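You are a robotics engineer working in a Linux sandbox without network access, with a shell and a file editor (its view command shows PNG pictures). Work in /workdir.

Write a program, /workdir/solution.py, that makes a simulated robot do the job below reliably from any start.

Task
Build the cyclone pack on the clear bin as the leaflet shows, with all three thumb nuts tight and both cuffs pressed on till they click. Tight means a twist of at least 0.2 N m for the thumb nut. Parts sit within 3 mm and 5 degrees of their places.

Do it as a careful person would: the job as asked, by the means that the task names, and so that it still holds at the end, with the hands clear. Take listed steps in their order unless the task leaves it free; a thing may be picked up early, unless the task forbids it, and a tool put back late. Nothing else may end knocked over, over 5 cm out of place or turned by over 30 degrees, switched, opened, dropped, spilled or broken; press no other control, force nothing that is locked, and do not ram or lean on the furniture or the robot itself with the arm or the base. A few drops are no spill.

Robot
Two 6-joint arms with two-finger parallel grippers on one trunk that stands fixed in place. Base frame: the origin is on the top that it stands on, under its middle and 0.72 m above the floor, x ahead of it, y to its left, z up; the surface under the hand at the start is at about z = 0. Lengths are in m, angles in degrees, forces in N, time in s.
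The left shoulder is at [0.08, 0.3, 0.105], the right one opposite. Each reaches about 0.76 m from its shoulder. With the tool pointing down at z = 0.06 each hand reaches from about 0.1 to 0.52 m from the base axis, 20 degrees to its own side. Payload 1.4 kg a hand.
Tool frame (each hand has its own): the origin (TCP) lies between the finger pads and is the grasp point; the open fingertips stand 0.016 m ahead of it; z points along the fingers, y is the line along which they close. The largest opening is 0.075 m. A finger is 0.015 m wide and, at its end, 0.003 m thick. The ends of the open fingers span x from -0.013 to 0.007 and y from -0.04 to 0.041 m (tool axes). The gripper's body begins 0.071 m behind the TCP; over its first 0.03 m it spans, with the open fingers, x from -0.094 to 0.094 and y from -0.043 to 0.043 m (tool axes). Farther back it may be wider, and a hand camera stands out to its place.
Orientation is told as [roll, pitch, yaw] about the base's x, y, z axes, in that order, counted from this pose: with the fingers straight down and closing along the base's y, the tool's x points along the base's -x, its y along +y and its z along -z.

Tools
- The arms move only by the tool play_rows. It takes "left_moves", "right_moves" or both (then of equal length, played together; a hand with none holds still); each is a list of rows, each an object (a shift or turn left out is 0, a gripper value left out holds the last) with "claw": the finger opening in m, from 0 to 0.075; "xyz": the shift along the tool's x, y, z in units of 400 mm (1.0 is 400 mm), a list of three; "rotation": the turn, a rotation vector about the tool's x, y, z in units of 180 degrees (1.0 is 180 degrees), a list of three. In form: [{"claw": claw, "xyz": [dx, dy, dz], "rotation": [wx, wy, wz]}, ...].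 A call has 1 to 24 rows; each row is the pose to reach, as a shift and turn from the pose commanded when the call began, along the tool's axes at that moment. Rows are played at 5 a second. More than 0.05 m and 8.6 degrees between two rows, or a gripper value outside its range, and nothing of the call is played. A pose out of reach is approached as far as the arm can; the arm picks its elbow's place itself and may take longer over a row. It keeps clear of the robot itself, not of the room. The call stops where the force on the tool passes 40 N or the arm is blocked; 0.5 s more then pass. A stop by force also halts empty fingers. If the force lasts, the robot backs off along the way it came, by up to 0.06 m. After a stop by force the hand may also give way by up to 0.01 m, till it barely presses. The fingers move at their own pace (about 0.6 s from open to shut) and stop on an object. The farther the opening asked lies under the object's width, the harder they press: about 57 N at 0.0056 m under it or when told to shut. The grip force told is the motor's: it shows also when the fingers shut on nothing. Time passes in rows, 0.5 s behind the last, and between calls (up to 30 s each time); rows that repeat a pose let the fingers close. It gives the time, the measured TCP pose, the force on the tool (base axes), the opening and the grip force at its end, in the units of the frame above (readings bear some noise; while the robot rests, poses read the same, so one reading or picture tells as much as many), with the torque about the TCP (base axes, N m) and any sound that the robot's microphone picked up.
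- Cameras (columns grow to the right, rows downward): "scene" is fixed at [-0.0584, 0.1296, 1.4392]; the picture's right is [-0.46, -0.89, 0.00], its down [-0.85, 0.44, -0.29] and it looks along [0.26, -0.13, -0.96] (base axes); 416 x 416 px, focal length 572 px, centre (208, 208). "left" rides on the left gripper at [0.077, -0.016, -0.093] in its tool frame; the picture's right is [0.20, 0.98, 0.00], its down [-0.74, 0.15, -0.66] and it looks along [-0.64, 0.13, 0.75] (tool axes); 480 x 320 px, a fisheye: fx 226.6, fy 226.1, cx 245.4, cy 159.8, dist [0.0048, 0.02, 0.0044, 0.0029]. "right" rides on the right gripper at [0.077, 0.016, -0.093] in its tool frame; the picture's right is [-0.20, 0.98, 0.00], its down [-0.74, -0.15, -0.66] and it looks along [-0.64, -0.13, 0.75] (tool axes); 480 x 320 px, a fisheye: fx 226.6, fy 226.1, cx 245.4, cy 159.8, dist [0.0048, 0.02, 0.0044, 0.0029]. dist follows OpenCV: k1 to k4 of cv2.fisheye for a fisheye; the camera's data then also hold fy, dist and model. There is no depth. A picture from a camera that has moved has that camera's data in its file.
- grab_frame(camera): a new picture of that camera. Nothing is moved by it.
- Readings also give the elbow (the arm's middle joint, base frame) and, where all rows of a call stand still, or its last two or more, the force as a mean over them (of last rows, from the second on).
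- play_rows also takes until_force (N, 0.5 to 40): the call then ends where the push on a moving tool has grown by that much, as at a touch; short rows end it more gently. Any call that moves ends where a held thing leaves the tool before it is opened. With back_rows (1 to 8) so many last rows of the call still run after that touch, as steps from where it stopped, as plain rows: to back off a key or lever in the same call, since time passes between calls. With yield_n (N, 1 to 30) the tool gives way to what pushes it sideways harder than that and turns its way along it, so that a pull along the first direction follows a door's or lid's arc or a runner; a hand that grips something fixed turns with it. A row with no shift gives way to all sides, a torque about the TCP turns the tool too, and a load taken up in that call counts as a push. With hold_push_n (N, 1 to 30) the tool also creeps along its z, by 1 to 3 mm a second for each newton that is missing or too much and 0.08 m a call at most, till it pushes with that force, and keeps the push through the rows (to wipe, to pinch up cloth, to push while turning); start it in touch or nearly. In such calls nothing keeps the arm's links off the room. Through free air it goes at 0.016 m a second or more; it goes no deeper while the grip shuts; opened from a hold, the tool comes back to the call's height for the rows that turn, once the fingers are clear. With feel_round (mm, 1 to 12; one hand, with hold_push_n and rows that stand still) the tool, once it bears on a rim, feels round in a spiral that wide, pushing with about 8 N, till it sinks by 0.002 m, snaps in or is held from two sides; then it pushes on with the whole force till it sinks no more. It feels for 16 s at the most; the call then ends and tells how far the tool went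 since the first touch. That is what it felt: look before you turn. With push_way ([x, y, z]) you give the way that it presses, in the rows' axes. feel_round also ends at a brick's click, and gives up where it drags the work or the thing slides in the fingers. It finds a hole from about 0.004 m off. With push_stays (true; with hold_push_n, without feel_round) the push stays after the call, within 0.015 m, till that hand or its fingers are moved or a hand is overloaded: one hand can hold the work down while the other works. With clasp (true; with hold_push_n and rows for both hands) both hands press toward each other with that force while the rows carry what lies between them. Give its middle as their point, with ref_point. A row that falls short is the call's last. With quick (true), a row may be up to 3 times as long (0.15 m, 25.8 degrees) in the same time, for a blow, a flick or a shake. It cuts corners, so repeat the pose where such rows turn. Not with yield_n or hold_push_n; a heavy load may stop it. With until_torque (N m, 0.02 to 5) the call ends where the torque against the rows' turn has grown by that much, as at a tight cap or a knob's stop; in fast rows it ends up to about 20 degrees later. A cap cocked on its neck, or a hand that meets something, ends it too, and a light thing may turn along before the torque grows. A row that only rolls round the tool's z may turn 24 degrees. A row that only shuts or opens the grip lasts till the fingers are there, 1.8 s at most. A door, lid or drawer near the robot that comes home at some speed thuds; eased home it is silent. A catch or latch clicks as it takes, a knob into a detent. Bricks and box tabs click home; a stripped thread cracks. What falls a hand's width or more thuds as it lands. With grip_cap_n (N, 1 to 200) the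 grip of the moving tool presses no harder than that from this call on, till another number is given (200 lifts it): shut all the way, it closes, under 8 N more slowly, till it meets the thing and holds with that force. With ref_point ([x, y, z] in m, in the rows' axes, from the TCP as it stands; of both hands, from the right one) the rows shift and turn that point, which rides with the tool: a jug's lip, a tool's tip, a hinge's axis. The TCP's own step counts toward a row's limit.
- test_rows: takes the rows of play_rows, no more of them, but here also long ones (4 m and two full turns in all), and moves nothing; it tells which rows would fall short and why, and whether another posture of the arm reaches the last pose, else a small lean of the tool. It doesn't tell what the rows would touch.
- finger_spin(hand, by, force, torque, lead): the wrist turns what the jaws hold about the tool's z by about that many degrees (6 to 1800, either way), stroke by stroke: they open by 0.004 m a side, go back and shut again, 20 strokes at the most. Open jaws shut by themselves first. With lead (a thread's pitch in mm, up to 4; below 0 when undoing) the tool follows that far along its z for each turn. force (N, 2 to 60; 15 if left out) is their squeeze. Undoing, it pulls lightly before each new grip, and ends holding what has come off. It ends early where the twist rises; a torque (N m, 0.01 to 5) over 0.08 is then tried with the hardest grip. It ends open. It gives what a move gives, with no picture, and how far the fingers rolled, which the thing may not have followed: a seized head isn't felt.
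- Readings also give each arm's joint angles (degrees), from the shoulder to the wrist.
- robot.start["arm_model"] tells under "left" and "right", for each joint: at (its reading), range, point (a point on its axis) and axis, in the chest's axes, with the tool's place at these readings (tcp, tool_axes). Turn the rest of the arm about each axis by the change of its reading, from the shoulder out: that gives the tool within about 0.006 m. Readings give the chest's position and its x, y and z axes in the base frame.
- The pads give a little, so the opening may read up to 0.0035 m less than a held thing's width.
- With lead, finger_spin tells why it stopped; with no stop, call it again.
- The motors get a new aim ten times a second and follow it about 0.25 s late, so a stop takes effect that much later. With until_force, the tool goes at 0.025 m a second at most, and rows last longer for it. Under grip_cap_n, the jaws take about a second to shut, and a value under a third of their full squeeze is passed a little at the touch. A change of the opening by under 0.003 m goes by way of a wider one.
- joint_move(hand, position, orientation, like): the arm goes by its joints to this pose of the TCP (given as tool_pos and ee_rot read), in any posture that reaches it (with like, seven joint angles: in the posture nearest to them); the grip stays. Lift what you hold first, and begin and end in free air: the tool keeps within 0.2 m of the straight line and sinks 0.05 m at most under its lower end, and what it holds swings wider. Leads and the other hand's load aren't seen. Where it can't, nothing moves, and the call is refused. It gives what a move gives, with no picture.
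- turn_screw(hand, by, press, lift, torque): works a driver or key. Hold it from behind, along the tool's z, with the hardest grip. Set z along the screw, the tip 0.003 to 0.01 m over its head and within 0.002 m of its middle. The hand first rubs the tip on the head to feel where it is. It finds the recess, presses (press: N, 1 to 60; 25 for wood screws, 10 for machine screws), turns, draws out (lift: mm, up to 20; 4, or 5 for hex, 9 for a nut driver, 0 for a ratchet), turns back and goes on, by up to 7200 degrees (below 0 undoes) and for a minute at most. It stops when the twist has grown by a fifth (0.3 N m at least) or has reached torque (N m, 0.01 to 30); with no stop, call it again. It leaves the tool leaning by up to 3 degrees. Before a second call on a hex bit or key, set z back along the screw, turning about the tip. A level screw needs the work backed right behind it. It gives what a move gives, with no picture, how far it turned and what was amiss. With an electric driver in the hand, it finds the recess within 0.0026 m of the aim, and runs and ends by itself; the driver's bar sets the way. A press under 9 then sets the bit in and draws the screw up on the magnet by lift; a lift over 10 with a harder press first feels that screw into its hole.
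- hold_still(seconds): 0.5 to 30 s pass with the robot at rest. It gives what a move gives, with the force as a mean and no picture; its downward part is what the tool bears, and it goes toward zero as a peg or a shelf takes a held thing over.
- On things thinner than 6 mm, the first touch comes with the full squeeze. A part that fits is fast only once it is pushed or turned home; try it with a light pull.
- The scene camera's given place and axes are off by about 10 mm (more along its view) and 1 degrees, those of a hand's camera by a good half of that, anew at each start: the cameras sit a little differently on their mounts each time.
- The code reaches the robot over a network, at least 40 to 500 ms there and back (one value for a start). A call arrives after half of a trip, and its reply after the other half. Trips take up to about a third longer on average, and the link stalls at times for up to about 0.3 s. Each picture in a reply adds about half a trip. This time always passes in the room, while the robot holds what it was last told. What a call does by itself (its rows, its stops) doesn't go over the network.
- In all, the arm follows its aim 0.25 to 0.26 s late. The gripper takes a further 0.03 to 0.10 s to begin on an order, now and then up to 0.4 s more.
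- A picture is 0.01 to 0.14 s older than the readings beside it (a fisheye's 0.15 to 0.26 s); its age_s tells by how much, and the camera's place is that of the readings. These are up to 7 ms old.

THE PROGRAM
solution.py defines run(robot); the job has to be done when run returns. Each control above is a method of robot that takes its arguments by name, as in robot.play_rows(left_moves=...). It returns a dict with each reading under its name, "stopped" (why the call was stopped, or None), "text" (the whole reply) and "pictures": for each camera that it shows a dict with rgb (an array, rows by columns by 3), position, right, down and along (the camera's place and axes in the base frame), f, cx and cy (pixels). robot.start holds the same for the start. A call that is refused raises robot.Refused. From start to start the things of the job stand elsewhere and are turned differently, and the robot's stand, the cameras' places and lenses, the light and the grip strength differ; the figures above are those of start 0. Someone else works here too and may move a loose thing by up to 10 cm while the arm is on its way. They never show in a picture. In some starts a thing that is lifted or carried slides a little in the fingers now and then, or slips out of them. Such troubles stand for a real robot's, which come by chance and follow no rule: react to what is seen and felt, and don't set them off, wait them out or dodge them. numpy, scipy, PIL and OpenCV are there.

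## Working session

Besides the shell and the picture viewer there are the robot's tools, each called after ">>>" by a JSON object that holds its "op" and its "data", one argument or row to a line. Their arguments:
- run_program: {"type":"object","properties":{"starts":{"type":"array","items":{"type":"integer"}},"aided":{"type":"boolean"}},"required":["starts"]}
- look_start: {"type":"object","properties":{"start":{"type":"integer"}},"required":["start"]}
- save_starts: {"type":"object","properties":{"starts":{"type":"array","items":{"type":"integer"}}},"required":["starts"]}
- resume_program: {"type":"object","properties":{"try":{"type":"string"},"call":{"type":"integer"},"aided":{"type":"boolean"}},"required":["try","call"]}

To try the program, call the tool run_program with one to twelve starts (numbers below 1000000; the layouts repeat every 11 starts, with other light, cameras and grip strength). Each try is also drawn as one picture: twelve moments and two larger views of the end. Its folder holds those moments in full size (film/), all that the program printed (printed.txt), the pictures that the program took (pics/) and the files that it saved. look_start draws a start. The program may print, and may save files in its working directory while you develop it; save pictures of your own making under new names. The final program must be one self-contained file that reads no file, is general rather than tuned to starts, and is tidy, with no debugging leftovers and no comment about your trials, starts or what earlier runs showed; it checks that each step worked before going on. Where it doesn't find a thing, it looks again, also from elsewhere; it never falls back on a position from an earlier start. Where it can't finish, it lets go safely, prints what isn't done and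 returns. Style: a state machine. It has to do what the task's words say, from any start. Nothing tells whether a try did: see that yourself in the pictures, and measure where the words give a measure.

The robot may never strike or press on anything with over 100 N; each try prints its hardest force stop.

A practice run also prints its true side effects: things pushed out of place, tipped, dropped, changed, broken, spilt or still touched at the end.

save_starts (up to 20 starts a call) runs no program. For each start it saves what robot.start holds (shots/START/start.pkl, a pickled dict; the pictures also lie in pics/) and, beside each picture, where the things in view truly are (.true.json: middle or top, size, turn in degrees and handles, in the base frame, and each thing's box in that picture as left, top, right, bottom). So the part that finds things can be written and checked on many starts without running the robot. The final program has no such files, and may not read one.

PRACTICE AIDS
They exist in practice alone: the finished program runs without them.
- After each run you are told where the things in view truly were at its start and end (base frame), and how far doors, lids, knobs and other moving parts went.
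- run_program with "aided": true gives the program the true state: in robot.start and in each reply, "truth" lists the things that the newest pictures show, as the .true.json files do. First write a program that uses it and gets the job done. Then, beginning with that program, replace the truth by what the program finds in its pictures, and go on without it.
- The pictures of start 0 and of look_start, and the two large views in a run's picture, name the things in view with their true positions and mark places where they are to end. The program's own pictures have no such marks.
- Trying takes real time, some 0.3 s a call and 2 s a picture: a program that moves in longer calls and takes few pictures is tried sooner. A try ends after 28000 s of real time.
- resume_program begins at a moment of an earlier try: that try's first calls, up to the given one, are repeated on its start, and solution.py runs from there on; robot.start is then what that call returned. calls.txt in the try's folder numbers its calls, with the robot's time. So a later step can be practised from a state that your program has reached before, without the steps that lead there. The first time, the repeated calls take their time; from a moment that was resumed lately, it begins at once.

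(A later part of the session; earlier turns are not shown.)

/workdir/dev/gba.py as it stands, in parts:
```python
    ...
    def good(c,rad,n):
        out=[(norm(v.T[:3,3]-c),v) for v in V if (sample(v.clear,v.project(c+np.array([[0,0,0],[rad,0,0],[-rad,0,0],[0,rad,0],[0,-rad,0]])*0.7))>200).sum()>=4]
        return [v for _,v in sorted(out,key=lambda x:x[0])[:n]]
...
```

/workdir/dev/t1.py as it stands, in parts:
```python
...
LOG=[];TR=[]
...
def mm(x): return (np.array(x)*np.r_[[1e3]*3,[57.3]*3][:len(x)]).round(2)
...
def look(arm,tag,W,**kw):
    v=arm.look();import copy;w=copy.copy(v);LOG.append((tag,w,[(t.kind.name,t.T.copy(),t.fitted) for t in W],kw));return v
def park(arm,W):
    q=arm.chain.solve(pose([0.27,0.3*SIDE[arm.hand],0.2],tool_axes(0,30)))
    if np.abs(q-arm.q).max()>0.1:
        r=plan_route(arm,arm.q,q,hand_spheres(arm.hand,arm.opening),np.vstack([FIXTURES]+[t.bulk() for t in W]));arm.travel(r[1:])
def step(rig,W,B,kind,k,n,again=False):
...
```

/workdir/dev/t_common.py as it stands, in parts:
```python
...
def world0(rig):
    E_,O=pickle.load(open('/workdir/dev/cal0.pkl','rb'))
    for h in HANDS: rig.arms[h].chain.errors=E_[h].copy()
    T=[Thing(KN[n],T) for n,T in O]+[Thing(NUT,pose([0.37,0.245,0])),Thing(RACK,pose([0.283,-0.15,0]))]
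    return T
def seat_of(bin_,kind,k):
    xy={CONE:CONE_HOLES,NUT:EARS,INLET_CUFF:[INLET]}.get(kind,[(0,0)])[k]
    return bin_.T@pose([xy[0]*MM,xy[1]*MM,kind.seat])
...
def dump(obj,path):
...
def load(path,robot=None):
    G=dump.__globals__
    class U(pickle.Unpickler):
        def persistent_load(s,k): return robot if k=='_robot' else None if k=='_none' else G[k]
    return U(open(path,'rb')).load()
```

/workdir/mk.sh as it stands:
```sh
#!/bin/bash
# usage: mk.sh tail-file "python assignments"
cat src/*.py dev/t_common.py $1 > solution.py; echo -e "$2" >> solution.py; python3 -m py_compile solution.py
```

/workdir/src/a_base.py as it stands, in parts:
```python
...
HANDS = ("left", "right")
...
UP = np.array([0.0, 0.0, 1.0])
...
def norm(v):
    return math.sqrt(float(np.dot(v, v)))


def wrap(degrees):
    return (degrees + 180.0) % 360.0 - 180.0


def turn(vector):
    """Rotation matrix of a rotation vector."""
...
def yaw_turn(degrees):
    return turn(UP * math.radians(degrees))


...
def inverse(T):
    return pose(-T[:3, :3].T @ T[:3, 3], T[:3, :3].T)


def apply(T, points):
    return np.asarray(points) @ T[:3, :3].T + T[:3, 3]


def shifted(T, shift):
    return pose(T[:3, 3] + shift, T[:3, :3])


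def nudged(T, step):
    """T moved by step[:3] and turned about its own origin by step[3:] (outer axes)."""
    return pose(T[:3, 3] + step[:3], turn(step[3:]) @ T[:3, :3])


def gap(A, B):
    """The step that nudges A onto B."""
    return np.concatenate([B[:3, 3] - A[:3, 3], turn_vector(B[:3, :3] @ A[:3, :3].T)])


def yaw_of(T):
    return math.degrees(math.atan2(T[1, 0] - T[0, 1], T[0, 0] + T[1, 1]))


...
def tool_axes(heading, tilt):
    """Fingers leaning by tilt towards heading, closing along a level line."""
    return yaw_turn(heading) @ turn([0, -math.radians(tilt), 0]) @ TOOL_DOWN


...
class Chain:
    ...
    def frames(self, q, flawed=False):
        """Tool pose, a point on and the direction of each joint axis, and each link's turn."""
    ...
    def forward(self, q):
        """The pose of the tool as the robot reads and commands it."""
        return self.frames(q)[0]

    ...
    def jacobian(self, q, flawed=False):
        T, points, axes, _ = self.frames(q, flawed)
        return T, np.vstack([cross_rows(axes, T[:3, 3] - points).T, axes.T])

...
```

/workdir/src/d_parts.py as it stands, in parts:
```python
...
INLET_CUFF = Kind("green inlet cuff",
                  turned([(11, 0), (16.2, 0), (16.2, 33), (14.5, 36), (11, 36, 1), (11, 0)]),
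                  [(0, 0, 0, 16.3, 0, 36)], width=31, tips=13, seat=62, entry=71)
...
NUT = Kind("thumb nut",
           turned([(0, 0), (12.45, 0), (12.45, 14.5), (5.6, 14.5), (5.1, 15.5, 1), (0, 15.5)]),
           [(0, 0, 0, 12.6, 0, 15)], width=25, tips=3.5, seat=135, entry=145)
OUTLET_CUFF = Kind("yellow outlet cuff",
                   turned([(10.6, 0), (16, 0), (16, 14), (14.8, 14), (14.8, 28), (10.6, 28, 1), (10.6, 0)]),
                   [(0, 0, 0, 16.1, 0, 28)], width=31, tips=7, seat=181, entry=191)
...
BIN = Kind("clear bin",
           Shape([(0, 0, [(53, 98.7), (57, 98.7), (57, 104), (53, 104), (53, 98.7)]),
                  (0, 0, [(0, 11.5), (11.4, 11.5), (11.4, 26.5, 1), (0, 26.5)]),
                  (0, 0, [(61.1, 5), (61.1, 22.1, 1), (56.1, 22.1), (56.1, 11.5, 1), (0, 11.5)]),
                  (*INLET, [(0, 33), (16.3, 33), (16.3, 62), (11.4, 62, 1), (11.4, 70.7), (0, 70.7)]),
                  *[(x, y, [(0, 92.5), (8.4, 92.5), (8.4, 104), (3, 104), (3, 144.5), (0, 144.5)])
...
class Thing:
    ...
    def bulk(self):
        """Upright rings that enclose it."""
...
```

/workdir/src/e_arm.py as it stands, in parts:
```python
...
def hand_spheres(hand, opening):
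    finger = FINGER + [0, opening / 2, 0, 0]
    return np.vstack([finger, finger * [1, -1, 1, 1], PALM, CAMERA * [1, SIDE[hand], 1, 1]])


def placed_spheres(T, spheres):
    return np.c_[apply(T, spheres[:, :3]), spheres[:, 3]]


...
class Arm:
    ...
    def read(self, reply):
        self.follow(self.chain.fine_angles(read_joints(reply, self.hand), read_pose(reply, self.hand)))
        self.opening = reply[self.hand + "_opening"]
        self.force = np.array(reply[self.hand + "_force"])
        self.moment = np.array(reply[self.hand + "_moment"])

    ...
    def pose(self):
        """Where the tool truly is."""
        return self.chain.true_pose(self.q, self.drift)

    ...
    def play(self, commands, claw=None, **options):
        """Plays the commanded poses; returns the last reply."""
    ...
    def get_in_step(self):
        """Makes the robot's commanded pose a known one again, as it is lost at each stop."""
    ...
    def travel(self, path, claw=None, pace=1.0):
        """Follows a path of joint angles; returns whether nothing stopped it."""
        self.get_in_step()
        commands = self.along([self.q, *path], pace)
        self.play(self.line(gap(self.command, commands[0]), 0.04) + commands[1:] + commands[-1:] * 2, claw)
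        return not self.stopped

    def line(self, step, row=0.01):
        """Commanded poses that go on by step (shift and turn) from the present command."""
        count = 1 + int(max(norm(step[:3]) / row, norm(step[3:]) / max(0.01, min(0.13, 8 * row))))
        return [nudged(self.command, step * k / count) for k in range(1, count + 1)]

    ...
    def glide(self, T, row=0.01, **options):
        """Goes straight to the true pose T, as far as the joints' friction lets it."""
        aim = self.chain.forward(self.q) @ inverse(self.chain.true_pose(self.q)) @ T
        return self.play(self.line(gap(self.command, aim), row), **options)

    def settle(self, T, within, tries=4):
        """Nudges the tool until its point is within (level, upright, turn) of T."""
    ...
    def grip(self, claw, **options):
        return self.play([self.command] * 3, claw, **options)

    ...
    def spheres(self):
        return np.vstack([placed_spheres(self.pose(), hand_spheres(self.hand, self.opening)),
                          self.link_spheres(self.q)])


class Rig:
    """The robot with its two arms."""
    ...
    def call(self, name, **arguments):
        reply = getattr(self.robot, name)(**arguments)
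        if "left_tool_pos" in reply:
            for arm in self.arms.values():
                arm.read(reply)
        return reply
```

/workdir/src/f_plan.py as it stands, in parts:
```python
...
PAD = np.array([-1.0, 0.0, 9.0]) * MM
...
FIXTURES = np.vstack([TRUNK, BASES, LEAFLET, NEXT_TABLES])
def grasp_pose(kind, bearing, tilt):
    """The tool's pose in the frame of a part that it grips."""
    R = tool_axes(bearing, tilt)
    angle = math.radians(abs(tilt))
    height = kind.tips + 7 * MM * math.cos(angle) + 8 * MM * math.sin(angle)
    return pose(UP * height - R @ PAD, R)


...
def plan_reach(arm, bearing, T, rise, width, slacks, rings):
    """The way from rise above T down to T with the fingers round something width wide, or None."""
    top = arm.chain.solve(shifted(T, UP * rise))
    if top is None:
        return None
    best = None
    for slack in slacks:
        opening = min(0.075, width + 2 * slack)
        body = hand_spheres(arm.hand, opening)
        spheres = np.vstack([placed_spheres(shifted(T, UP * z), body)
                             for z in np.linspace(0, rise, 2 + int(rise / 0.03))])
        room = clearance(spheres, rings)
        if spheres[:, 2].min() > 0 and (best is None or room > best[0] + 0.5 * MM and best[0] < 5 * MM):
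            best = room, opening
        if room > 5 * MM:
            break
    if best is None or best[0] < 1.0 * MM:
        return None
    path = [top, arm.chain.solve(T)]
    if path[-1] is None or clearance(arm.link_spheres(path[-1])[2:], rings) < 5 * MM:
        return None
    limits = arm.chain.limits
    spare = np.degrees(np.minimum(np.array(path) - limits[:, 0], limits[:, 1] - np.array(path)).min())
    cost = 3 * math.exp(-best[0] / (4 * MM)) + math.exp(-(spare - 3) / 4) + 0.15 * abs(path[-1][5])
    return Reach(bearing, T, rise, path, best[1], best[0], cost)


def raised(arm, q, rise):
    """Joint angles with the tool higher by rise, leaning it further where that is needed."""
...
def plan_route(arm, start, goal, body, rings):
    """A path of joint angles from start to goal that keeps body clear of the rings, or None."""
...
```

View /workdir/v/a.png

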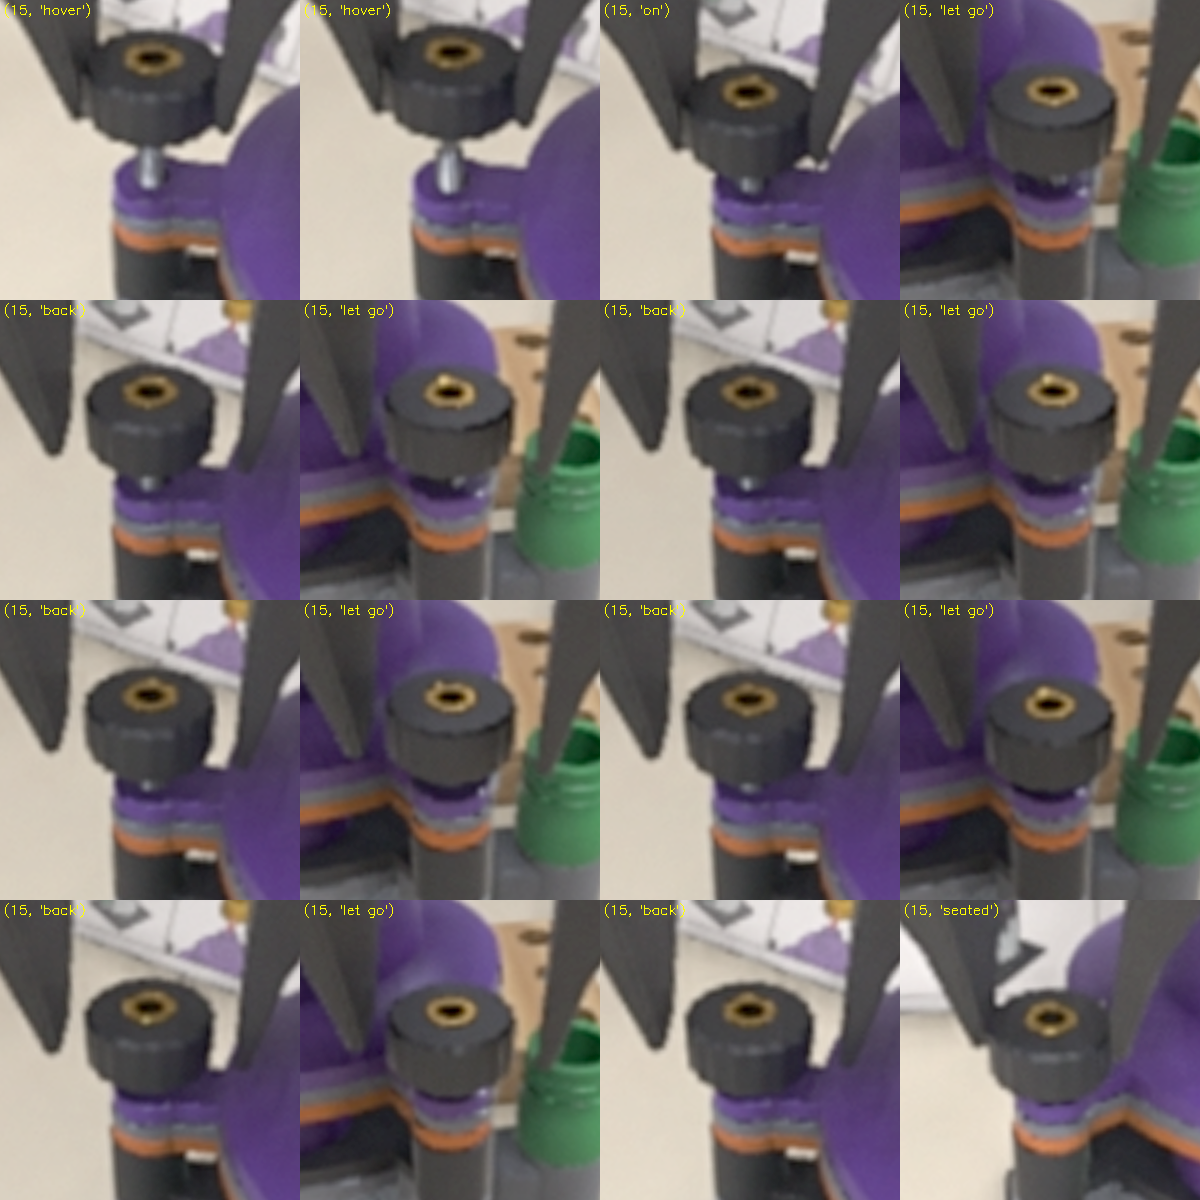

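```bash
cd /workdir; tail -7 runs/016_start0/calls.txt | tr '\n' ';'; cat > dev/t3.py <<'E'
def run(robot):
    rig=Rig(robot);N,arms,W=load('/workdir/runs/016_start0/state16.pkl');call=rig.call
    for h in HANDS: rig.arms[h].chain.errors=arms[h].chain.errors
    def counted(name,**kw):
        r=call(name,**kw)
        if 'truth' in r: TR[:]=r['truth']['things'] if isinstance(r['truth'],dict) else r['truth']
        if name not in('grab_frame','test_rows'):
            extra=[l for l in r['text'].split('\n') if not l.startswith(('time','left_','right_','chest','left joints','right joints'))]
            if extra: print('   text:',extra)
        return r
    rig.call=counted
    B=[t for t in W if t.kind is BIN][0];arm=rig.arms['left'];S=seat_of(B,NUT,1)
    arm.grip(0.034);arm.get_in_step();arm.grip(0.0);arm.grip(0.0)
    y0=yaw_of(arm.pose()@pose(R=tool_axes(0,20).T));C=arm.command.copy();c=C[:3,3]+C[:3,:3]@PAD
    for a in range(0,44,3):
        T=pose(c,yaw_turn(-a))@pose(-c)@C
        arm.play([T]*4);print(a,round(wrap(y0-yaw_of(arm.pose()@pose(R=tool_axes(0,20).T))),1),arm.moment,arm.force,arm.opening)
        if arm.moment[2]>0.9: break
    arm.grip(0.034);print(round(wrap(y0-yaw_of(arm.pose()@pose(R=tool_axes(0,20).T))),1),arm.moment)
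    arm.glide(shifted(arm.pose(),UP*0.02),0.008)
    step(rig,W,B,OUTLET_CUFF,0,18)
    g=[t for t in W if t.kind is INLET_CUFF][0];arm=rig.arms['right']
    rings=np.vstack([FIXTURES]+[t.bulk() for t in W if t is not g])
    p=min([p for p in [plan_reach(arm,b,g.T@grasp_pose(INLET_CUFF,b,26),0.03,0.031,(0.005,),rings) for b in range(0,360,15)] if p],key=lambda p:p.cost)
    arm.travel(plan_route(arm,arm.q,p.path[0],hand_spheres('right',p.opening),np.vstack([rings,g.bulk()]))[1:],claw=p.opening)
    arm.glide(p.T,0.003);arm.settle(p.T,(0.0007,0.001,0.02));arm.grip(0);arm.grip(0);P=arm.pose();look(arm,'g0',W)
    for F in (10,20,30):
        arm.play([arm.command]*8,hold_push_n=F,push_way=(arm.command[:3,:3].T@-UP).tolist());print('green',F,mm(gap(P,arm.pose())),arm.force,arm.opening);look(arm,('g',F),W)
    arm.grip(p.opening);arm.glide(shifted(arm.pose(),UP*0.03),0.008);look(arm,'g1',W);dump(LOG,'log.pkl')
    print([t for t in TR if 'cuff' in t['name']])
E
cat dev/t1.py dev/t3.py > dev/tmp.py; ./mk.sh dev/tmp.py ""
```

```text
516 826.3 s play_rows;517 827.8 s play_rows;518 831.4 s play_rows;519 831.8 s grab_frame;520 833.1 s play_rows;521 834.4 s play_rows;522 834.7 s grab_frame;
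```

>>> {"op": "resume_program", "data": {
  "try": "016_start0",
  "call": 519,
  "aided": true
}}

```text
start 0: the program crashed; ended at 879 s after 37 calls; force stops 0; side effects: none; picture: runs/017_start0/film.png
truly, at the start (base frame, m): red dust tube middle [0.243, 0.09, 0.039], turned -56.0 degrees; mesh shroud middle [0.147, 0.116, 0.026], turned 93.0 degrees; black cone carrier middle [0.256, 0.241, 0.022], turned -174.0 degrees; purple cone middle [0.373, -0.118, 0.022], turned 17.0 degrees; purple cone middle [0.137, -0.222, 0.022], turned 64.0 degrees; purple cone middle [0.243, -0.34, 0.022], turned 123.0 degrees; purple cone middle [0.189, -0.209, 0.022], turned 9.0 degrees; purple cone middle [0.237, -0.285, 0.022], turned 178.0 degrees; purple cone middle [0.487, -0.354, 0.022], turned -19.0 degrees; orange gasket middle [0.476, 0.255, 0.008], turned -90.0 degrees; grey vortex plate middle [0.416, -0.245, 0.018], turned -90.0 degrees; white pleated filter middle [0.15, -0.078, 0.016], turned 153.0 degrees; blue foam sleeve middle [0.131, 0.013, 0.016], turned 73.0 degrees; purple filter lid middle [0.571, -0.216, 0.03], turned 86.0 degrees; thumb nut middle [0.334, 0.092, 0.008], turned 107.0 degrees; thumb nut middle [0.53, -0.003, 0.008], turned -124.0 degrees
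truly, at the end (base frame, m): red dust tube middle [0.37, -0.001, 0.053], turned -69.0 degrees; mesh shroud middle [0.37, 0.0, 0.066], turned 108.0 degrees; black cone carrier middle [0.365, -0.01, 0.126], turned 150.0 degrees; purple cone middle [0.337, 0.019, 0.101], turned -161.0 degrees; purple cone middle [0.338, -0.019, 0.101], turned 56.0 degrees; orange gasket middle [0.382, 0.0, 0.131], turned -90.0 degrees; grey vortex plate middle [0.381, -0.001, 0.133], turned -90.0 degrees; purple filter lid middle [0.365, -0.01, 0.161], turned 150.0 degrees; thumb nut middle [0.334, 0.092, 0.008], turned 107.0 degrees; thumb nut middle [0.53, -0.003, 0.008], turned -124.0 degrees; thumb nut middle [0.335, 0.061, 0.144], turned 146.0 degrees; yellow outlet cuff middle [0.186, -0.3, 0.014], turned -89.0 degrees; green inlet cuff middle [0.289, 0.0, 0.08], turned -13.0 degrees; grey battery cover middle [0.258, -0.457, 0.011], turned -90.0 degrees; white side brush middle [0.353, -0.467, 0.007], turned -90.0 degrees; blue battery pack middle [0.245, -0.567, 0.017], turned -90.0 degrees
8] [ 0.9 -0.9  2.3] 0.0244
12 8.8 [-0.07 -0.02  0.38] [ 0.6 -1.2  0.3] 0.0244
15 11.4 [-0.06  0.    0.44] [ 0.5 -0.9  0.5] 0.0244
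18 14.5 [-0.03  0.02  0.47] [ 1.4 -1.9  1.4] 0.0244
21 17.1 [-0.05  0.1   0.48] [-0.6 -1.4 -0.2] 0.0244
24 20.2 [-0.04  0.09  0.52] [ 1.  -1.9  0.5] 0.0244
27 23.0 [-0.15  0.14  0.51] [-1.7  1.3  0.3] 0.0244
30 25.6 [ 0.06 -0.04  0.58] [-1.6 -1.2  0.1] 0.0244
33 28.7 [-0.05  0.09  0.61] [ 0.9 -2.1 -0.1] 0.0244
36 31.9 [0.11 0.02 0.7 ] [ 2.9 -4.5  2.6] 0.0245
39 35.2 [-0.02  0.03  0.5 ] [ 0.2 -2.1 -0.4] 0.0244
42 38.6 [-0.17  0.18  0.44] [ 1.6 -0.5  0.6] 0.0238
41.0 [-0.02 -0.01  0.06]
right tilt 26 315 45
 pre 0.52 85 [-1.37 -0.15  0.22  0.    0.    0.  ] [0.19 0.22 0.24 0.   0.   0.  ]
   text: ["right hand out of reach, approached as far as the arm can: row 3 (row 3: the arm would meet the robot's body; short by 0.004 m and 0.0 degrees)"]
   text: ["right hand out of reach, approached as far as the arm can: row 3 (row 3: the arm would meet the robot's body; short by 0.005 m and 0.0 degrees)"]
 at [ 1.28  0.09 25.87 -0.15  0.11  0.06]
   text: ["right hand out of reach, approached as far as the arm can: row 1 (row 1: the arm would meet the robot's body; short by 0.004 m and 0.0 degrees)"]
   text: ["right hand out of reach, approached as far as the arm can: row 1 (row 1: the arm would meet the robot's body; short by 0.005 m and 0.0 degrees)"]
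   text: ["right hand out of reach, approached as far as the arm can: row 1 (row 1: the arm would meet the robot's body; short by 0.004 m and 0.0 degrees)"]
   text: ["right hand out of reach, approached as far as the arm can: row 1 (row 1: the arm would meet the robot's body; short by 0.004 m and 0.0 degrees)"]
 settled False [ 1.23  0.04 25.79 -0.16  0.13  0.04]
 grip 0.0 40.6 [ 1.54 -0.03 25.57 -0.03  0.22  0.07]
  lifted 0.03 75 [-0.06 -0.08  0.02  0.01  0.12  0.  ] [0.59 0.26 0.43 0.34 1.63 0.  ]
Traceback (most recent call last):
  File "solution.py", line 1373, in run
    step(rig,W,B,OUTLET_CUFF,0,18)
    ~~~~^^^^^^^^^^^^^^^^^^^^^^^^^^
  File "solution.py", line 1270, in step
    arm.travel(plan_route(arm,arm.q,f.place.path[0],body,rings)[1:],pace=0.7)
               ~~~~~~~~~~~~~~~~~~~~~~~~~~~~~~~~~~~~~~~~~~~~~~~~^^^^
TypeError: 'NoneType' object is not subscriptable
```

```bash
cd /workdir; head -8 runs/017_start0/printed.txt; grep -n "test_rows\|joint_move" runs/017_start0/calls.txt | tail -5; tail -22 runs/017_start0/calls.txt | tr '\n' ';'
```

```text
0 0.0 [0.   0.02 0.  ] [1.5 1.  0.3] 0.0244
3 0.9 [-0.07  0.01  0.27] [ 0.3 -1.2  1.5] 0.0244
6 3.5 [0.04 0.01 0.32] [ 0.8 -0.4  1. ] 0.0244
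9 6.2 [-0.17  0.07  0.28] [ 0.9 -0.9  2.3] 0.0244
12 8.8 [-0.07 -0.02  0.38] [ 0.6 -1.2  0.3] 0.0244
15 11.4 [-0.06  0.    0.44] [ 0.5 -0.9  0.5] 0.0244
18 14.5 [-0.03  0.02  0.47] [ 1.4 -1.9  1.4] 0.0244
21 17.1 [-0.05  0.1   0.48] [-0.6 -1.4 -0.2] 0.0244
400:400 571.6 s joint_move
402:402 576.7 s joint_move
521:521 832.8 s joint_move
542:542 864.0 s joint_move
543:543 864.1 s test_rows
535 852.7 s play_rows;536 854.2 s play_rows;537 855.7 s play_rows;538 857.1 s play_rows;539 858.5 s play_rows;540 859.8 s play_rows;541 862.7 s play_rows;542 864.0 s joint_move;543 864.1 s test_rows;544 866.8 s play_rows;545 867.2 s grab_frame;546 868.6 s play_rows;547 869.8 s play_rows;548 870.7 s play_rows;549 871.5 s play_rows;550 872.4 s play_rows;551 873.2 s play_rows;552 873.6 s grab_frame;553 875.1 s play_rows;554 876.3 s play_rows;555 878.1 s play_rows;556 878.5 s grab_frame;
```

```bash
cd /workdir; cat > dev/q3.py <<'E'
from dv import *
import re
exec(open('/workdir/dev/t_common.py').read())
class R: start=pickle.load(open('shots/0/start.pkl','rb'))
rig=Rig(R);W=world0(rig);arm=rig.arms['right'];print(arm.chain.points.round(3))
o=pickle.load(open('runs/011_start0/out.pkl','rb'))
bd=[];good=[]
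for T,q,t,a,b in o:
    m=re.findall(r"row 11: the arm would meet the robot's body; short by ([\d.]+)",t)
    if a>b: continue
    if m and float(m[0])<0.065:
        u=raised(arm,q,0.07);A=arm.chain.forward(u);B=arm.chain.forward(q);g=gap(B,A);bd.append((nudged(B,g*float(m[0])/norm(g[:3])),q))
    elif 'every' in t: good.append((arm.chain.forward(q),q))
print(len(bd),len(good))
for T,q in sorted(bd,key=lambda x:x[1][5]):
    _,p,_,_=arm.chain.frames(q)
    print(np.degrees(q).round(0),'shoulder in tool',(apply(inverse(T),p[1])*1e3).round(0),'tcp',((T[:3,3]-p[0])*1e3).round(0), round(norm((T[:3,3]-p[0])[:2])*1e3))
pickle.dump((bd,good),open('dev/self.pkl','wb'))
E
python3 dev/q3.py
```

```text
[[ 0.06  -0.3    0.064]
 [ 0.08  -0.3    0.105]
 [ 0.195 -0.299  0.342]
 [ 0.447 -0.297  0.361]
 [ 0.484 -0.297  0.286]
 [ 0.444 -0.297  0.252]]
52 78
[ -20.  -29.  149.   68.   65. -110.] shoulder in tool [-17. 103. -34.] tcp [122. -10.   5.] 123
[  55.  -22.  145.   63.   51. -102.] shoulder in tool [ -0. 134. -80.] tcp [ 25. 162. -16.] 163
[  13.  -35.  143.   72.   86. -101.] shoulder in tool [-54. 101. -23.] tcp [135.  -1.  23.] 135
[  26.  -30.  150.   63.   64. -100.] shoulder in tool [ -6. 110. -51.] tcp [101.  86.  -5.] 132
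[ 75. -26. 150.  60.  52. -98.] shoulder in tool [ 12. 121. -72.] tcp [-29. 149.  -4.] 151
[ 72. -41. 152.  63.  54. -84.] shoulder in tool [ 44.  91. -60.] tcp [-24. 131.  23.] 133
[ 61. -36. 143.  70.  79. -83.] shoulder in tool [ -4. 105. -33.] tcp [ 70. 105.  11.] 126
[ 97. -33. 148.  60.  70. -83.] shoulder in tool [ 17. 117. -41.] tcp [-32. 138.  14.] 142
[ 12. -35. 144.  70.  92. -77.] shoulder in tool [-25. 102. -34.] tcp [123. -24.  15.] 125
[ 54. -37. 144.  69.  84. -71.] shoulder in tool [  5. 101. -26.] tcp [90. 82. 20.] 122
[ 13. -37. 141.  72.  84. -68.] shoulder in tool [ 13.  98. -18.] tcp [120.   5.  34.] 120
[ 11. -54. 159.  58.  55. -66.] shoulder in tool [ 54.  64. -75.] tcp [98. 81. 18.] 127
[119. -24. 145.  60.  96. -60.] shoulder in tool [  9. 120. -32.] tcp [-13. 139.  14.] 140
[112. -26. 149.  56.  93. -58.] shoulder in tool [ 18. 112. -34.] tcp [ -4. 133.  11.] 133
[ 22. -50. 149.  62.  65. -56.] shoulder in tool [ 54.  69. -76.] tcp [101.  82.   7.] 130
[120. -32. 141.  66.  89. -46.] shoulder in tool [ 46.  92. -36.] tcp [-35. 120.  13.] 125
[ 53. -40. 149.  56.  79. -44.] shoulder in tool [ 61.  76. -79.] tcp [ 79. 109. -11.] 135
[ 92. -43. 152.  58.  83. -41.] shoulder in tool [ 55.  66. -35.] tcp [  4. 111.  23.] 111
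[ 64. -51. 158.  39.  60. -41.] shoulder in tool [101.  76. -98.] tcp [ 23. 177.  43.] 178
[ 85. -22. 138.  65.  93. -34.] shoulder in tool [ 74.  88. -31.] tcp [ 46. 127.  12.] 135
[ 14. -37. 153.  41.  77. -33.] shoulder in tool [ 99.  75. -96.] tcp [164.  54.   3.] 172
[-20. -46. 151.  39.  72. -28.] shoulder in tool [ 124.   67. -100.] tcp [189. -35.  46.] 193
[ 51. -45. 156.  26.  76. -18.] shoulder in tool [ 137.   51. -130.] tcp [115. 183.  46.] 216
[ -8. -30. 149.  38.  87. -14.] shoulder in tool [138.  42. -85.] tcp [183. -26.  17.] 185
[ 17. -34. 150.  36.  85. -14.] shoulder in tool [ 142.   40. -102.] tcp [189.  60.  22.] 198
[ 60. -11. 136.  57.  92.  -8.] shoulder in tool [134.  30. -52.] tcp [ 87. 129. -14.] 156
[ 46. -34. 140.  64.  92.  -2.] shoulder in tool [101.   9. -18.] tcp [90. 84. 41.] 123
[ 71. -25. 139.  73.  92.  -1.] shoulder in tool [69.  7. 14.] tcp [33. 80. 63.] 87
[ 46. -25. 141.  45.  92.  -0.] shoulder in tool [148.   3. -97.] tcp [138. 133.  -4.] 191
[-13. -40. 147.  40.  93.   1.] shoulder in tool [147.   2. -99.] tcp [190. -52.  38.] 197
[ -1. -47. 155.  30.  94.   2.] shoulder in tool [ 148.   -2. -117.] tcp [208. -16.  54.] 208
[ 29. -29. 142.  69.  92.   4.] shoulder in tool [73. -4. -3.] tcp [82. 44. 36.] 93
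[ 33. -13. 137.  61.  91.   5.] shoulder in tool [115. -12. -46.] tcp [109.  72. -16.] 131
[ 81. -24. 141.  65.  91.  12.] shoulder in tool [ 86. -25. -44.] tcp [ 12. 107.  -6.] 108
[  5. -37. 149.  43.  99.  14.] shoulder in tool [122. -29. -95.] tcp [174.   0.  10.] 174
[ 24. -38. 147.  45.  99.  15.] shoulder in tool [ 120.  -33. -105.] tcp [169.  57.   5.] 179
[ 32. -38. 151.  43.  98.  15.] shoulder in tool [117. -31. -87.] tcp [148.  76.  10.] 166
[ 39. -48. 154.  39. 103.  16.] shoulder in tool [123. -31. -99.] tcp [155.  92.  36.] 181
[ 28. -49. 151.  48. 108.  26.] shoulder in tool [  93.  -44. -104.] tcp [155.  46.   6.] 162
[ 89. -39. 147.  63.  96.  32.] shoulder in tool [ 64. -51. -42.] tcp [ -2. 107.  12.] 107
[ 94. -35. 150.  57.  97.  44.] shoulder in tool [ 56. -74. -38.] tcp [-17. 115.  14.] 116
[ 71. -22. 138.  67.  87.  46.] shoulder in tool [  48. -103.  -27.] tcp [  5. 132.  12.] 132
[ 28. -31. 147.  63.  91.  57.] shoulder in tool [ 22. -95. -10.] tcp [83. 82. 32.] 116
[ 30. -40. 144.  67. 110.  66.] shoulder in tool [ 43. -89. -46.] tcp [117.  45.  14.] 126
[ 23. -39. 144.  66. 110.  67.] shoulder in tool [ 41. -92. -50.] tcp [124.  32.  10.] 128
[ 94. -33. 146.  58. 110.  68.] shoulder in tool [  43. -112.  -58.] tcp [  7. 148.   5.] 148
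[ 61. -35. 147.  66.  92.  74.] shoulder in tool [-11. -99. -12.] tcp [ 23. 117.  30.] 119
[ 79. -41. 151.  62. 120.  75.] shoulder in tool [ 44. -88. -60.] tcp [ 69. 111.  13.] 131
[ 79. -35. 148.  65.  95.  77.] shoulder in tool [  -6. -103.  -22.] tcp [ -3. 123.  21.] 123
[ 51. -37. 148.  66. 105.  83.] shoulder in tool [  10. -100.  -17.] tcp [78. 94. 29.] 122
[-31. -32. 149.  61. 102.  90.] shoulder in tool [ -20. -111.  -55.] tcp [118. -60. -14.] 132
[ 82. -27. 145.  63. 118.  97.] shoulder in tool [  -3. -125.  -63.] tcp [ 60. 136. -12.] 148
```

```bash
cd /workdir; cat > dev/q4.py <<'E'
from dv import *
from scipy.optimize import minimize
exec(open('/workdir/dev/t_common.py').read())
class R: start=pickle.load(open('shots/0/start.pkl','rb'))
rig=Rig(R);arm=rig.arms['right'];bd,good=pickle.load(open('dev/self.pkl','rb'));p0=arm.chain.points[0]
def local(T,q):
    S=placed_spheres(T,hand_spheres('right',0.075));S[:,:3]=(S[:,:3]-[p0[0],p0[1],0])@turn(UP*(q[0]-arm.chain.zero[0]));return S
B=[local(*b) for b in bd];G=[local(*g) for g in good]
def cl(S,x):
    d=np.abs(S[:,:3]-[x[0],0,x[1]])-np.abs([x[2],x[3],x[4]]);return (np.linalg.norm(np.maximum(d,0),axis=1)-S[:,3]).min()
def f(x):
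    c=np.array([cl(S,x) for S in B]);m=np.median(c);g=np.array([cl(S,x) for S in G]);return np.abs(c-m).mean()+np.maximum(m-g,0).sum()/50
best=min((minimize(f,np.r_[0.02,0.1,0.01,0.02,0.01]+np.random.randn(5)*0.01,method='Nelder-Mead') for _ in range(6)),key=lambda r:r.fun);x=best.x
print(x*1e3,best.fun);print(np.sort([cl(S,x)*1e3 for S in B]).round(0));print(np.sort([cl(S,x)*1e3 for S in G]).round(0)[:20])
c=np.array([cl(S,x)*1e3 for S in B])
for k in np.argsort(c)[[0,1,2,3,4,-8,-7,-6,-5,-4,-3,-2,-1]]: print(c[k].round(),np.degrees(bd[k][1]).round(0))
E
python3 dev/q4.py
```

```text
[26.1924633  92.19345771  5.87908493 -1.05510582 -0.49260417] 0.0074980275798901055
[35. 35. 37. 37. 37. 37. 38. 38. 39. 39. 40. 40. 40. 40. 40. 40. 40. 41. 42. 42. 42. 43. 43. 43. 44. 44. 44. 44. 45. 45. 45. 47. 47. 48. 48. 49. 49. 51. 52. 52. 53. 53. 54. 56. 58. 59. 61. 61. 64.
 64. 67. 78.]
[35. 36. 38. 40. 41. 42. 42. 43. 45. 45. 45. 45. 45. 46. 46. 47. 48. 48. 49. 49.]
35.0 [ 14. -37. 153.  41.  77. -33.]
35.0 [ 64. -51. 158.  39.  60. -41.]
37.0 [ -20.  -29.  149.   68.   65. -110.]
37.0 [ 28. -49. 151.  48. 108.  26.]
37.0 [ 24. -38. 147.  45.  99.  15.]
58.0 [ 71. -22. 138.  67.  87.  46.]
59.0 [ 94. -33. 146.  58. 110.  68.]
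61.0 [ 71. -25. 139.  73.  92.  -1.]
61.0 [ 81. -24. 141.  65.  91.  12.]
64.0 [ 29. -29. 142.  69.  92.   4.]
64.0 [  55.  -22.  145.   63.   51. -102.]
67.0 [ 85. -22. 138.  65.  93. -34.]
78.0 [ 46. -34. 140.  64.  92.  -2.]
```

```bash
cd /workdir; python3 - <<'E'
s=open('src/f_plan.py').read()
s=s.replace("""    limits = arm.chain.limits
    spare =""","""    shoulder = arm.chain.points[0] * [1, 1, 0] + yaw_turn(math.degrees(top[0])) @ SHOULDER
    own = (np.linalg.norm(spheres[:, :3] - shoulder, axis=1) - spheres[:, 3]).min()
    if own < 0.04:
        return None
    limits = arm.chain.limits
    spare =""")
s=s.replace("+ 0.15 * abs(path[-1][5])\n","+ 0.15 * abs(path[-1][5])\n    cost += 4 * math.exp((0.04 - own) / 0.012)\n")
s=s.replace("TRUNK = ","SHOULDER = np.array([0.029, 0.0, 0.092])\nTRUNK = ",1)
open('src/f_plan.py','w').write(s)
s=open('dev/t3.py').read()
s=s.replace("    arm.grip(0.034);arm.get_in_step();arm.grip(0.0);arm.grip(0.0)\n","    arm.grip(0.034);arm.get_in_step()\n").replace("range(0,44,3)","[]")
open('dev/t3.py','w').write(s)
E
python3 dev/p1.py | tail -16; cat dev/t1.py dev/t3.py > dev/tmp.py; ./mk.sh dev/tmp.py ""
```

```text
black cone carrier     left 13 tilt 26 pick 20.0 56.0 31 place -15.0 32.4 cost 0.47 routes 3 3 t 0.3 0.4
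purple cone            right 34 tilt 26 pick 30.0 14.4 41 place 45.0 3.4 cost 1.61 routes 4 4 t 1.0 0.8
purple cone            right 2 tilt 20 pick 15.0 4.8 41 place 60.0 3.3 cost 5.66 routes 2 2 t 0.8 0.2
purple cone            right 32 tilt 20 pick -60.0 27.6 41 place 45.0 3.3 cost 1.52 routes 2 3 t 1.0 0.3
purple cone            right 55 tilt 20 pick -15.0 19.5 41 place 45.0 3.3 cost 1.64 routes 2 3 t 1.4 0.3
purple cone            right 52 tilt 20 pick -30.0 19.1 41 place 30.0 3.3 cost 1.6 routes 2 2 t 1.4 0.2
purple cone            right 44 tilt 20 pick 0.0 23.3 41 place 60.0 3.3 cost 1.58 routes 2 2 t 1.1 0.2
orange gasket          left 22 tilt 20 pick -46.0 56.0 40 place -45.0 7.4 cost 0.78 routes 3 3 t 0.4 0.3
grey vortex plate      right 21 tilt 20 pick 36.0 51.3 48 place 45.0 6.8 cost 0.75 routes 2 3 t 0.4 0.4
white pleated filter   right 11 tilt 20 pick 45.0 28.0 60 place 45.0 8.7 cost 0.54 routes 2 3 t 0.2 0.3
blue foam sleeve       left 9 tilt 26 pick -75.0 18.9 73 place -45.0 9.1 cost 0.65 routes 4 3 t 0.2 0.4
purple filter lid      right 4 tilt 26 pick -20.0 56.0 48 place 45.0 8.9 cost 0.78 routes 3 3 t 0.1 0.3
thumb nut              left 1 tilt 46 pick -90.0 4.0 41 place 0.0 7.7 cost 2.83 routes 4 4 t 1.2 1.0
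thumb nut              right 10 tilt 32 pick 75.0 19.2 41 place 105.0 8.8 cost 1.14 routes 3 4 t 0.9 0.6
thumb nut              left 56 tilt 32 pick 0.0 56.0 41 place -105.0 8.8 cost 1.21 routes 3 3 t 0.8 0.5
yellow outlet cuff     right 7 tilt 26 pick -89.0 22.8 47 place 45.0 7.5 cost 2.8 routes 3 3 t 0.8 0.7
```

>>> {"op": "resume_program", "data": {
  "try": "016_start0",
  "call": 519,
  "aided": true
}}

```text
start 0: the program crashed; ended at 885 s after 36 calls; force stops 0; side effects: cy lid is still touched; picture: runs/018_start0/film.png
truly, at the start (base frame, m): red dust tube middle [0.243, 0.09, 0.039], turned -56.0 degrees; mesh shroud middle [0.147, 0.116, 0.026], turned 93.0 degrees; black cone carrier middle [0.256, 0.241, 0.022], turned -174.0 degrees; purple cone middle [0.373, -0.118, 0.022], turned 17.0 degrees; purple cone middle [0.137, -0.222, 0.022], turned 64.0 degrees; purple cone middle [0.243, -0.34, 0.022], turned 123.0 degrees; purple cone middle [0.189, -0.209, 0.022], turned 9.0 degrees; purple cone middle [0.237, -0.285, 0.022], turned 178.0 degrees; purple cone middle [0.487, -0.354, 0.022], turned -19.0 degrees; orange gasket middle [0.476, 0.255, 0.008], turned -90.0 degrees; grey vortex plate middle [0.416, -0.245, 0.018], turned -90.0 degrees; white pleated filter middle [0.15, -0.078, 0.016], turned 153.0 degrees; blue foam sleeve middle [0.131, 0.013, 0.016], turned 73.0 degrees; purple filter lid middle [0.571, -0.216, 0.03], turned 86.0 degrees; thumb nut middle [0.334, 0.092, 0.008], turned 107.0 degrees; thumb nut middle [0.53, -0.003, 0.008], turned -124.0 degrees
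truly, at the end (base frame, m): red dust tube middle [0.37, -0.001, 0.053], turned -69.0 degrees; mesh shroud middle [0.37, 0.0, 0.066], turned 108.0 degrees; black cone carrier middle [0.365, -0.01, 0.126], turned 150.0 degrees; purple cone middle [0.337, 0.019, 0.101], turned -161.0 degrees; purple cone middle [0.338, -0.019, 0.101], turned 56.0 degrees; orange gasket middle [0.382, 0.0, 0.131], turned -90.0 degrees; grey vortex plate middle [0.381, -0.001, 0.133], turned -90.0 degrees; purple filter lid middle [0.365, -0.01, 0.161], turned 150.0 degrees; thumb nut middle [0.334, 0.092, 0.008], turned 107.0 degrees; thumb nut middle [0.53, -0.003, 0.008], turned -124.0 degrees; thumb nut middle [0.335, 0.061, 0.144], turned 174.0 degrees; yellow outlet cuff middle [0.37, 0.0, 0.195], turned 44.0 degrees; green inlet cuff middle [0.289, 0.0, 0.08], turned -13.0 degrees; leaflet middle [0.649, 0.105, 0.14], turned -90.0 degrees; orange t-shirt middle [0.115, 0.534, 0.026]; folded grey t-shirt middle [0.395, 0.569, 0.031], turned -89.0 degrees
0.0 [0.03 0.01 0.02]
right tilt 26 270 45
 pre 0.56 84 [-1.47  0.23  0.21  0.    0.    0.  ] [0.1  0.27 0.24 0.   0.   0.  ]
 at [ 0.23  0.21  0.22  0.27  0.16 -0.17]
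 settled True [ 0.23  0.21  0.22  0.27  0.16 -0.17]
 grip 0.0317 56.6 [-0.33  0.38 -0.24  0.21  0.17 -0.23]
  lifted 0.58 64 [ 0.34  0.15 -0.57 -0.11  0.52  0.  ] [0.33 0.1  0.19 0.27 0.45 0.  ]
  hover 0.49 63 [ 0.23 -0.29 -0.61 -0.09 -0.17  0.  ] [0.36 0.11 0.21 0.28 0.49 0.  ]
  pack 0.38 285 [-0.53 -0.95  2.08  0.16 -0.06 -0.01] [0.12 0.12 0.17 0.13 0.12 0.1 ]
  part off [ 2.6  -1.   -4.04  0.12  0.03 -0.23]
  settled False [-0.29  0.73  0.29 -0.1  -0.02  0.11]
  hover 0.51 63 [ 0.56 -0.36 -0.5  -0.1  -0.08  0.  ] [0.36 0.1  0.2  0.27 0.46 0.  ]
  pack 0.41 292 [-0.49 -1.06  2.2   0.21 -0.01 -0.03] [0.12 0.12 0.17 0.13 0.13 0.1 ]
  part off [-0.12  1.03  0.26 -0.23 -0.02  0.13]
   before [-0.12  1.03 15.26 -0.23 -0.02  0.13] [-0.2 -1.  -1.6] [0.05 0.04 0.03] 0.0317
   text: ["stopped in row 3 (right hand): the force on the tool changed by as much as was asked; the commanded pose now lies on the row's line, as far along as the tool got"]
   down [-0.51  0.56  8.41 -0.54  0.29  0.13] [-1.3 -1.1 -0.9] [ 0.06 -0.03  0.01] 0.0317
   text: ['the right tool went since the first touch: [-0.0001, -0.0007, -0.001]', 'heard: snap', 'stopped in row 2 (right hand): it sank and bears again, or is held from two sides; the commanded pose is now the measured one']
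   felt [-0.42  0.8  -0.62  2.87 -2.87  0.23] [-0.6  0.9 -0.7] [-0.11 -0.01 -0.05] 0.0317
   push [ 0.28  1.   -1.52  4.47 -4.48  0.2 ] [-0.8 -0.5  9.3] [-0.11  0.15 -0.03] 0.0317
   push [ 0.8   1.54 -3.15  7.39 -7.4   0.19] [-4.3 -3.9 14.4] [-0.16  0.17  0.01] 0.0317
   push [  2.05   2.73 -10.16  10.32 -10.35   0.22] [-9.8 -9.9 24.6] [-0.13  0.17  0.03] 0.0317
   opened [  5.04   6.24 -25.5    9.69  -9.54   0.29] [-5.7 -6.1 17.2] [-0.12  0.13  0.01] 0.0381
Traceback (most recent call last):
  File "solution.py", line 1383, in run
    arm.travel(plan_route(arm,arm.q,p.path[0],hand_spheres('right',p.opening),np.vstack([rings,g.bulk()]))[1:],claw=p.opening)
               ~~~~~~~~~~~~~~~~~~~~~~~~~~~~~~~~~~~~~~~~~~~~~~~~~~~~~~~~~~~~~~~~~~~~~~~~~~~~~~~~~~~~~~~~~~~^^^^
TypeError: 'NoneType' object is not subscriptable
```

```bash
cd /workdir; grep -n -i "heard" runs/0*/printed.txt | cut -c1-250; grep -A22 "== 1 green" runs/009_start0/printed.txt | cut -c1-200; grep -A22 "== 1 green" runs/008_start0/printed.txt | cut -c1-200
```

```text
runs/018_start0/printed.txt:18:   text: ['the right tool went since the first touch: [-0.0001, -0.0007, -0.001]', 'heard: snap', 'stopped in row 2 (right hand): it sank and bears again, or is held from two sides; the commanded pose is now the measure
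== 1 green inlet cuff call 24
right tilt 26 0 0
 pre 0.61 87 [-0.14 -0.25  0.26  0.    0.    0.  ] [0.26 0.09 0.24 0.   0.   0.  ]
 at [0.14 1.06 2.41 0.38 0.05 0.16]
 settled True [ 0.56  0.11 -0.08  0.04 -0.06 -0.05]
 grip 0.031 56.8 [ 0.57  0.07 -0.64 -0.07 -0.01 -0.02]
  lifted 0.56 62 [-0.38 -0.29  0.55  0.12 -0.03  0.  ] [0.3  0.11 0.18 0.26 0.46 0.  ]
  hover 0.55 63 [-0.27 -0.18  0.09  0.14 -0.17  0.  ] [0.31 0.1  0.18 0.25 0.43 0.  ]
  pack 0.39 461 [-0.18 -0.67  0.98 -0.07  0.01 -0.06] [0.31 0.18 0.22 0.1  0.13 0.11]
  part off [-0.23  0.31  2.49  0.17 -0.46  0.19]
  settled False [ 0.07  0.42 -0.61  0.01  0.14 -0.1 ]
  hover 0.53 62 [-0.2  -0.64  0.5   0.14  0.09  0.  ] [0.31 0.1  0.19 0.25 0.45 0.  ]
  pack 0.38 445 [-0.23 -0.88  0.7  -0.1   0.   -0.09] [0.31 0.18 0.21 0.1  0.13 0.11]
  part off [ 0.01  0.17  0.08  0.04  0.41 -0.08]
   before [ 0.01  0.17 14.08  0.04  0.41 -0.08] [-1.7 -2.5 -1.5] [0.04 0.02 0.02] 0.031
   down [ 0.11  0.22  1.38  0.17  0.32 -0.07] [0.2 0.5 1.5] [-0.01  0.05  0.  ] 0.031
   opened [ 0.29  0.5   0.59  0.23  0.29 -0.07] [ 0.4 -0.1  0. ] [-0.02  0.01  0.03] 0.038
== 2 mesh shroud call 49
left tilt 20 300 315
 pre 0.45 168 [-0.21 -0.02 -0.11  0.    0.    0.  ] [0.17 0.19 0.24 0.   0.   0.  ]
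 at [ 0.28  0.06  2.92 -0.26 -0.06 -0.03]
 settled True [ 0.05  0.35 -0.49 -0.16 -0.05 -0.01]
 grip 0.0544 56.7 [ 0.26  0.76 -1.31  0.12 -0.06  0.03]
```

```bash
cd /workdir; python3 - <<'E'
s=open('dev/t3.py').read()
s=s.replace("    step(rig,W,B,OUTLET_CUFF,0,18)\n","    park(arm,W)\n")
a=s.index("    for F in (10,20,30):");b=s.index("    arm.grip(p.opening)")
s=s[:a]+"""    q0=arm.q.copy();T,J=arm.chain.jacobian(q0);KP=np.array([80,80,80,10,10,10.])
    for F in (3,6,9,12,15,18,22,26,30,20,10,0):
        C=arm.chain.forward(q0+J[:3].T@(-UP*F)/KP);arm.play(arm.line(gap(arm.command,C),0.004)+[C]*2);print('green',F,mm(gap(P,arm.pose())),arm.force,arm.moment,arm.opening)
    look(arm,'g',W)
    for F in (-3,-6,-9,0):
        C=arm.chain.forward(q0+J[:3].T@(-UP*F)/KP);arm.play(arm.line(gap(arm.command,C),0.004)+[C]*2);print('green',F,mm(gap(P,arm.pose())),arm.force,arm.moment,arm.opening)
"""+s[b:]
open('dev/t3.py','w').write(s)
E
cat dev/t1.py dev/t3.py > dev/tmp.py; ./mk.sh dev/tmp.py ""
```

```text
(no output)
```

>>> {"op": "resume_program", "data": {
  "try": "016_start0",
  "call": 519,
  "aided": true
}}

```text
start 0: the program ran to its end; ended at 887 s after 33 calls; force stops 0; side effects: none; picture: runs/019_start0/film.png
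truly, at the start (base frame, m): red dust tube middle [0.243, 0.09, 0.039], turned -56.0 degrees; mesh shroud middle [0.147, 0.116, 0.026], turned 93.0 degrees; black cone carrier middle [0.256, 0.241, 0.022], turned -174.0 degrees; purple cone middle [0.373, -0.118, 0.022], turned 17.0 degrees; purple cone middle [0.137, -0.222, 0.022], turned 64.0 degrees; purple cone middle [0.243, -0.34, 0.022], turned 123.0 degrees; purple cone middle [0.189, -0.209, 0.022], turned 9.0 degrees; purple cone middle [0.237, -0.285, 0.022], turned 178.0 degrees; purple cone middle [0.487, -0.354, 0.022], turned -19.0 degrees; orange gasket middle [0.476, 0.255, 0.008], turned -90.0 degrees; grey vortex plate middle [0.416, -0.245, 0.018], turned -90.0 degrees; white pleated filter middle [0.15, -0.078, 0.016], turned 153.0 degrees; blue foam sleeve middle [0.131, 0.013, 0.016], turned 73.0 degrees; purple filter lid middle [0.571, -0.216, 0.03], turned 86.0 degrees; thumb nut middle [0.334, 0.092, 0.008], turned 107.0 degrees; thumb nut middle [0.53, -0.003, 0.008], turned -124.0 degrees
truly, at the end (base frame, m): red dust tube middle [0.37, -0.001, 0.053], turned -69.0 degrees; mesh shroud middle [0.37, 0.0, 0.066], turned 108.0 degrees; black cone carrier middle [0.365, -0.01, 0.126], turned 150.0 degrees; purple cone middle [0.337, 0.019, 0.101], turned -161.0 degrees; purple cone middle [0.338, -0.019, 0.101], turned 56.0 degrees; orange gasket middle [0.382, 0.0, 0.131], turned -90.0 degrees; grey vortex plate middle [0.381, -0.001, 0.133], turned -90.0 degrees; purple filter lid middle [0.365, -0.01, 0.161], turned 150.0 degrees; thumb nut middle [0.334, 0.092, 0.008], turned 107.0 degrees; thumb nut middle [0.53, -0.003, 0.008], turned -124.0 degrees; thumb nut middle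 [0.335, 0.061, 0.144], turned 174.0 degrees; green inlet cuff middle [0.289, 0.0, 0.081], turned -18.0 degrees; orange t-shirt middle [0.115, 0.534, 0.026]; folded grey t-shirt middle [0.395, 0.569, 0.031], turned -89.0 degrees; folded grey t-shirt middle [0.403, 0.574, 0.01], turned -91.0 degrees; leaflet middle [0.649, 0.105, 0.14], turned -90.0 degrees
0.0 [0.03 0.01 0.02]
green 3 [-0.34  0.24 -0.11 -0.01 -0.01  0.11] [0.4 0.2 2.9] [0.06 0.02 0.1 ] 0.0304
green 6 [-0.63  0.14 -0.93 -0.05  0.08  0.29] [ 0.1 -0.7  5.4] [-0.01 -0.03  0.05] 0.0304
green 9 [-0.87  0.21 -1.05 -0.02  0.16  0.31] [0.8 0.1 7.9] [ 0.06 -0.01  0.18] 0.0304
green 12 [-1.69 -0.22 -1.44 -0.13  0.4   0.37] [ 0.1 -1.5  9.8] [ 0.18 -0.09  0.18] 0.0304
green 15 [-2.19 -0.17 -1.93 -0.16  0.56  0.45] [-0.3  0.2 14.8] [ 0.15 -0.03  0.27] 0.0304
green 18 [-2.58 -0.6  -2.35 -0.33  0.7   0.57] [-0.2 -0.1 15.8] [ 0.05 -0.01  0.14] 0.0304
green 22 [-3.47 -1.23 -3.63 -0.61  1.02  0.78] [ 0.3  0.4 18.5] [ 0.17 -0.1   0.22] 0.0304
green 26 [-4.44 -2.16 -6.64 -1.1   1.46  0.82] [ 1.9  0.3 22.7] [ 0.17 -0.08  0.27] 0.0304
green 30 [-4.92 -2.35 -8.9  -1.37  1.74  0.99] [ 0.4  1.6 25.9] [ 0.2 -0.1  0.3] 0.0304
green 20 [-3.49 -0.62 -3.41 -0.68  1.16  1.08] [ 1.4 -0.5 17.3] [ 0.15 -0.08  0.25] 0.0304
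green 10 [-1.57  0.33 -1.71 -0.37  0.51  1.11] [ 1.9  1.5 10.4] [0.04 0.04 0.38] 0.0304
green 0 [ 0.04  0.11 -0.22 -0.41 -0.07  1.07] [ 0.8  0.1 -0.2] [0.02 0.04 0.32] 0.0303
green -3 [ 0.26  0.2   0.29 -0.39 -0.14  1.14] [ 1.4  0.7 -1.1] [0.01 0.04 0.29] 0.0303
   text: ['heard: pop']
green -6 [ 5.52  5.17 13.01  1.8  -2.13  0.01] [-0.4 -0.1 -0.8] [-0.09  0.1   0.05] 0.03
green -9 [ 8.98 10.3  22.17  3.6  -3.36 -0.11] [-0.2  1.   0.1] [-0.06  0.01 -0.01] 0.03
green 0 [ 4.12  4.51  9.98  1.58 -1.65 -0.04] [-0.1 -0.8  3.8] [-0.03  0.    0.01] 0.03
[{'name': 'yellow outlet cuff', 'centre': [0.186, -0.3, 0.014], 'size': [0.033, 0.033, 0.028], 'yaw': -89.0, 'tilt': 0, 'foot_top_z': [0.0, 0.028]}, {'name': 'green inlet cuff', 'centre': [0.289, 0.0, 0.081], 'size': [0.033, 0.033, 0.036], 'yaw': -18.0, 'tilt': 0, 'foot_top_z': [0.063, 0.099]}]
```

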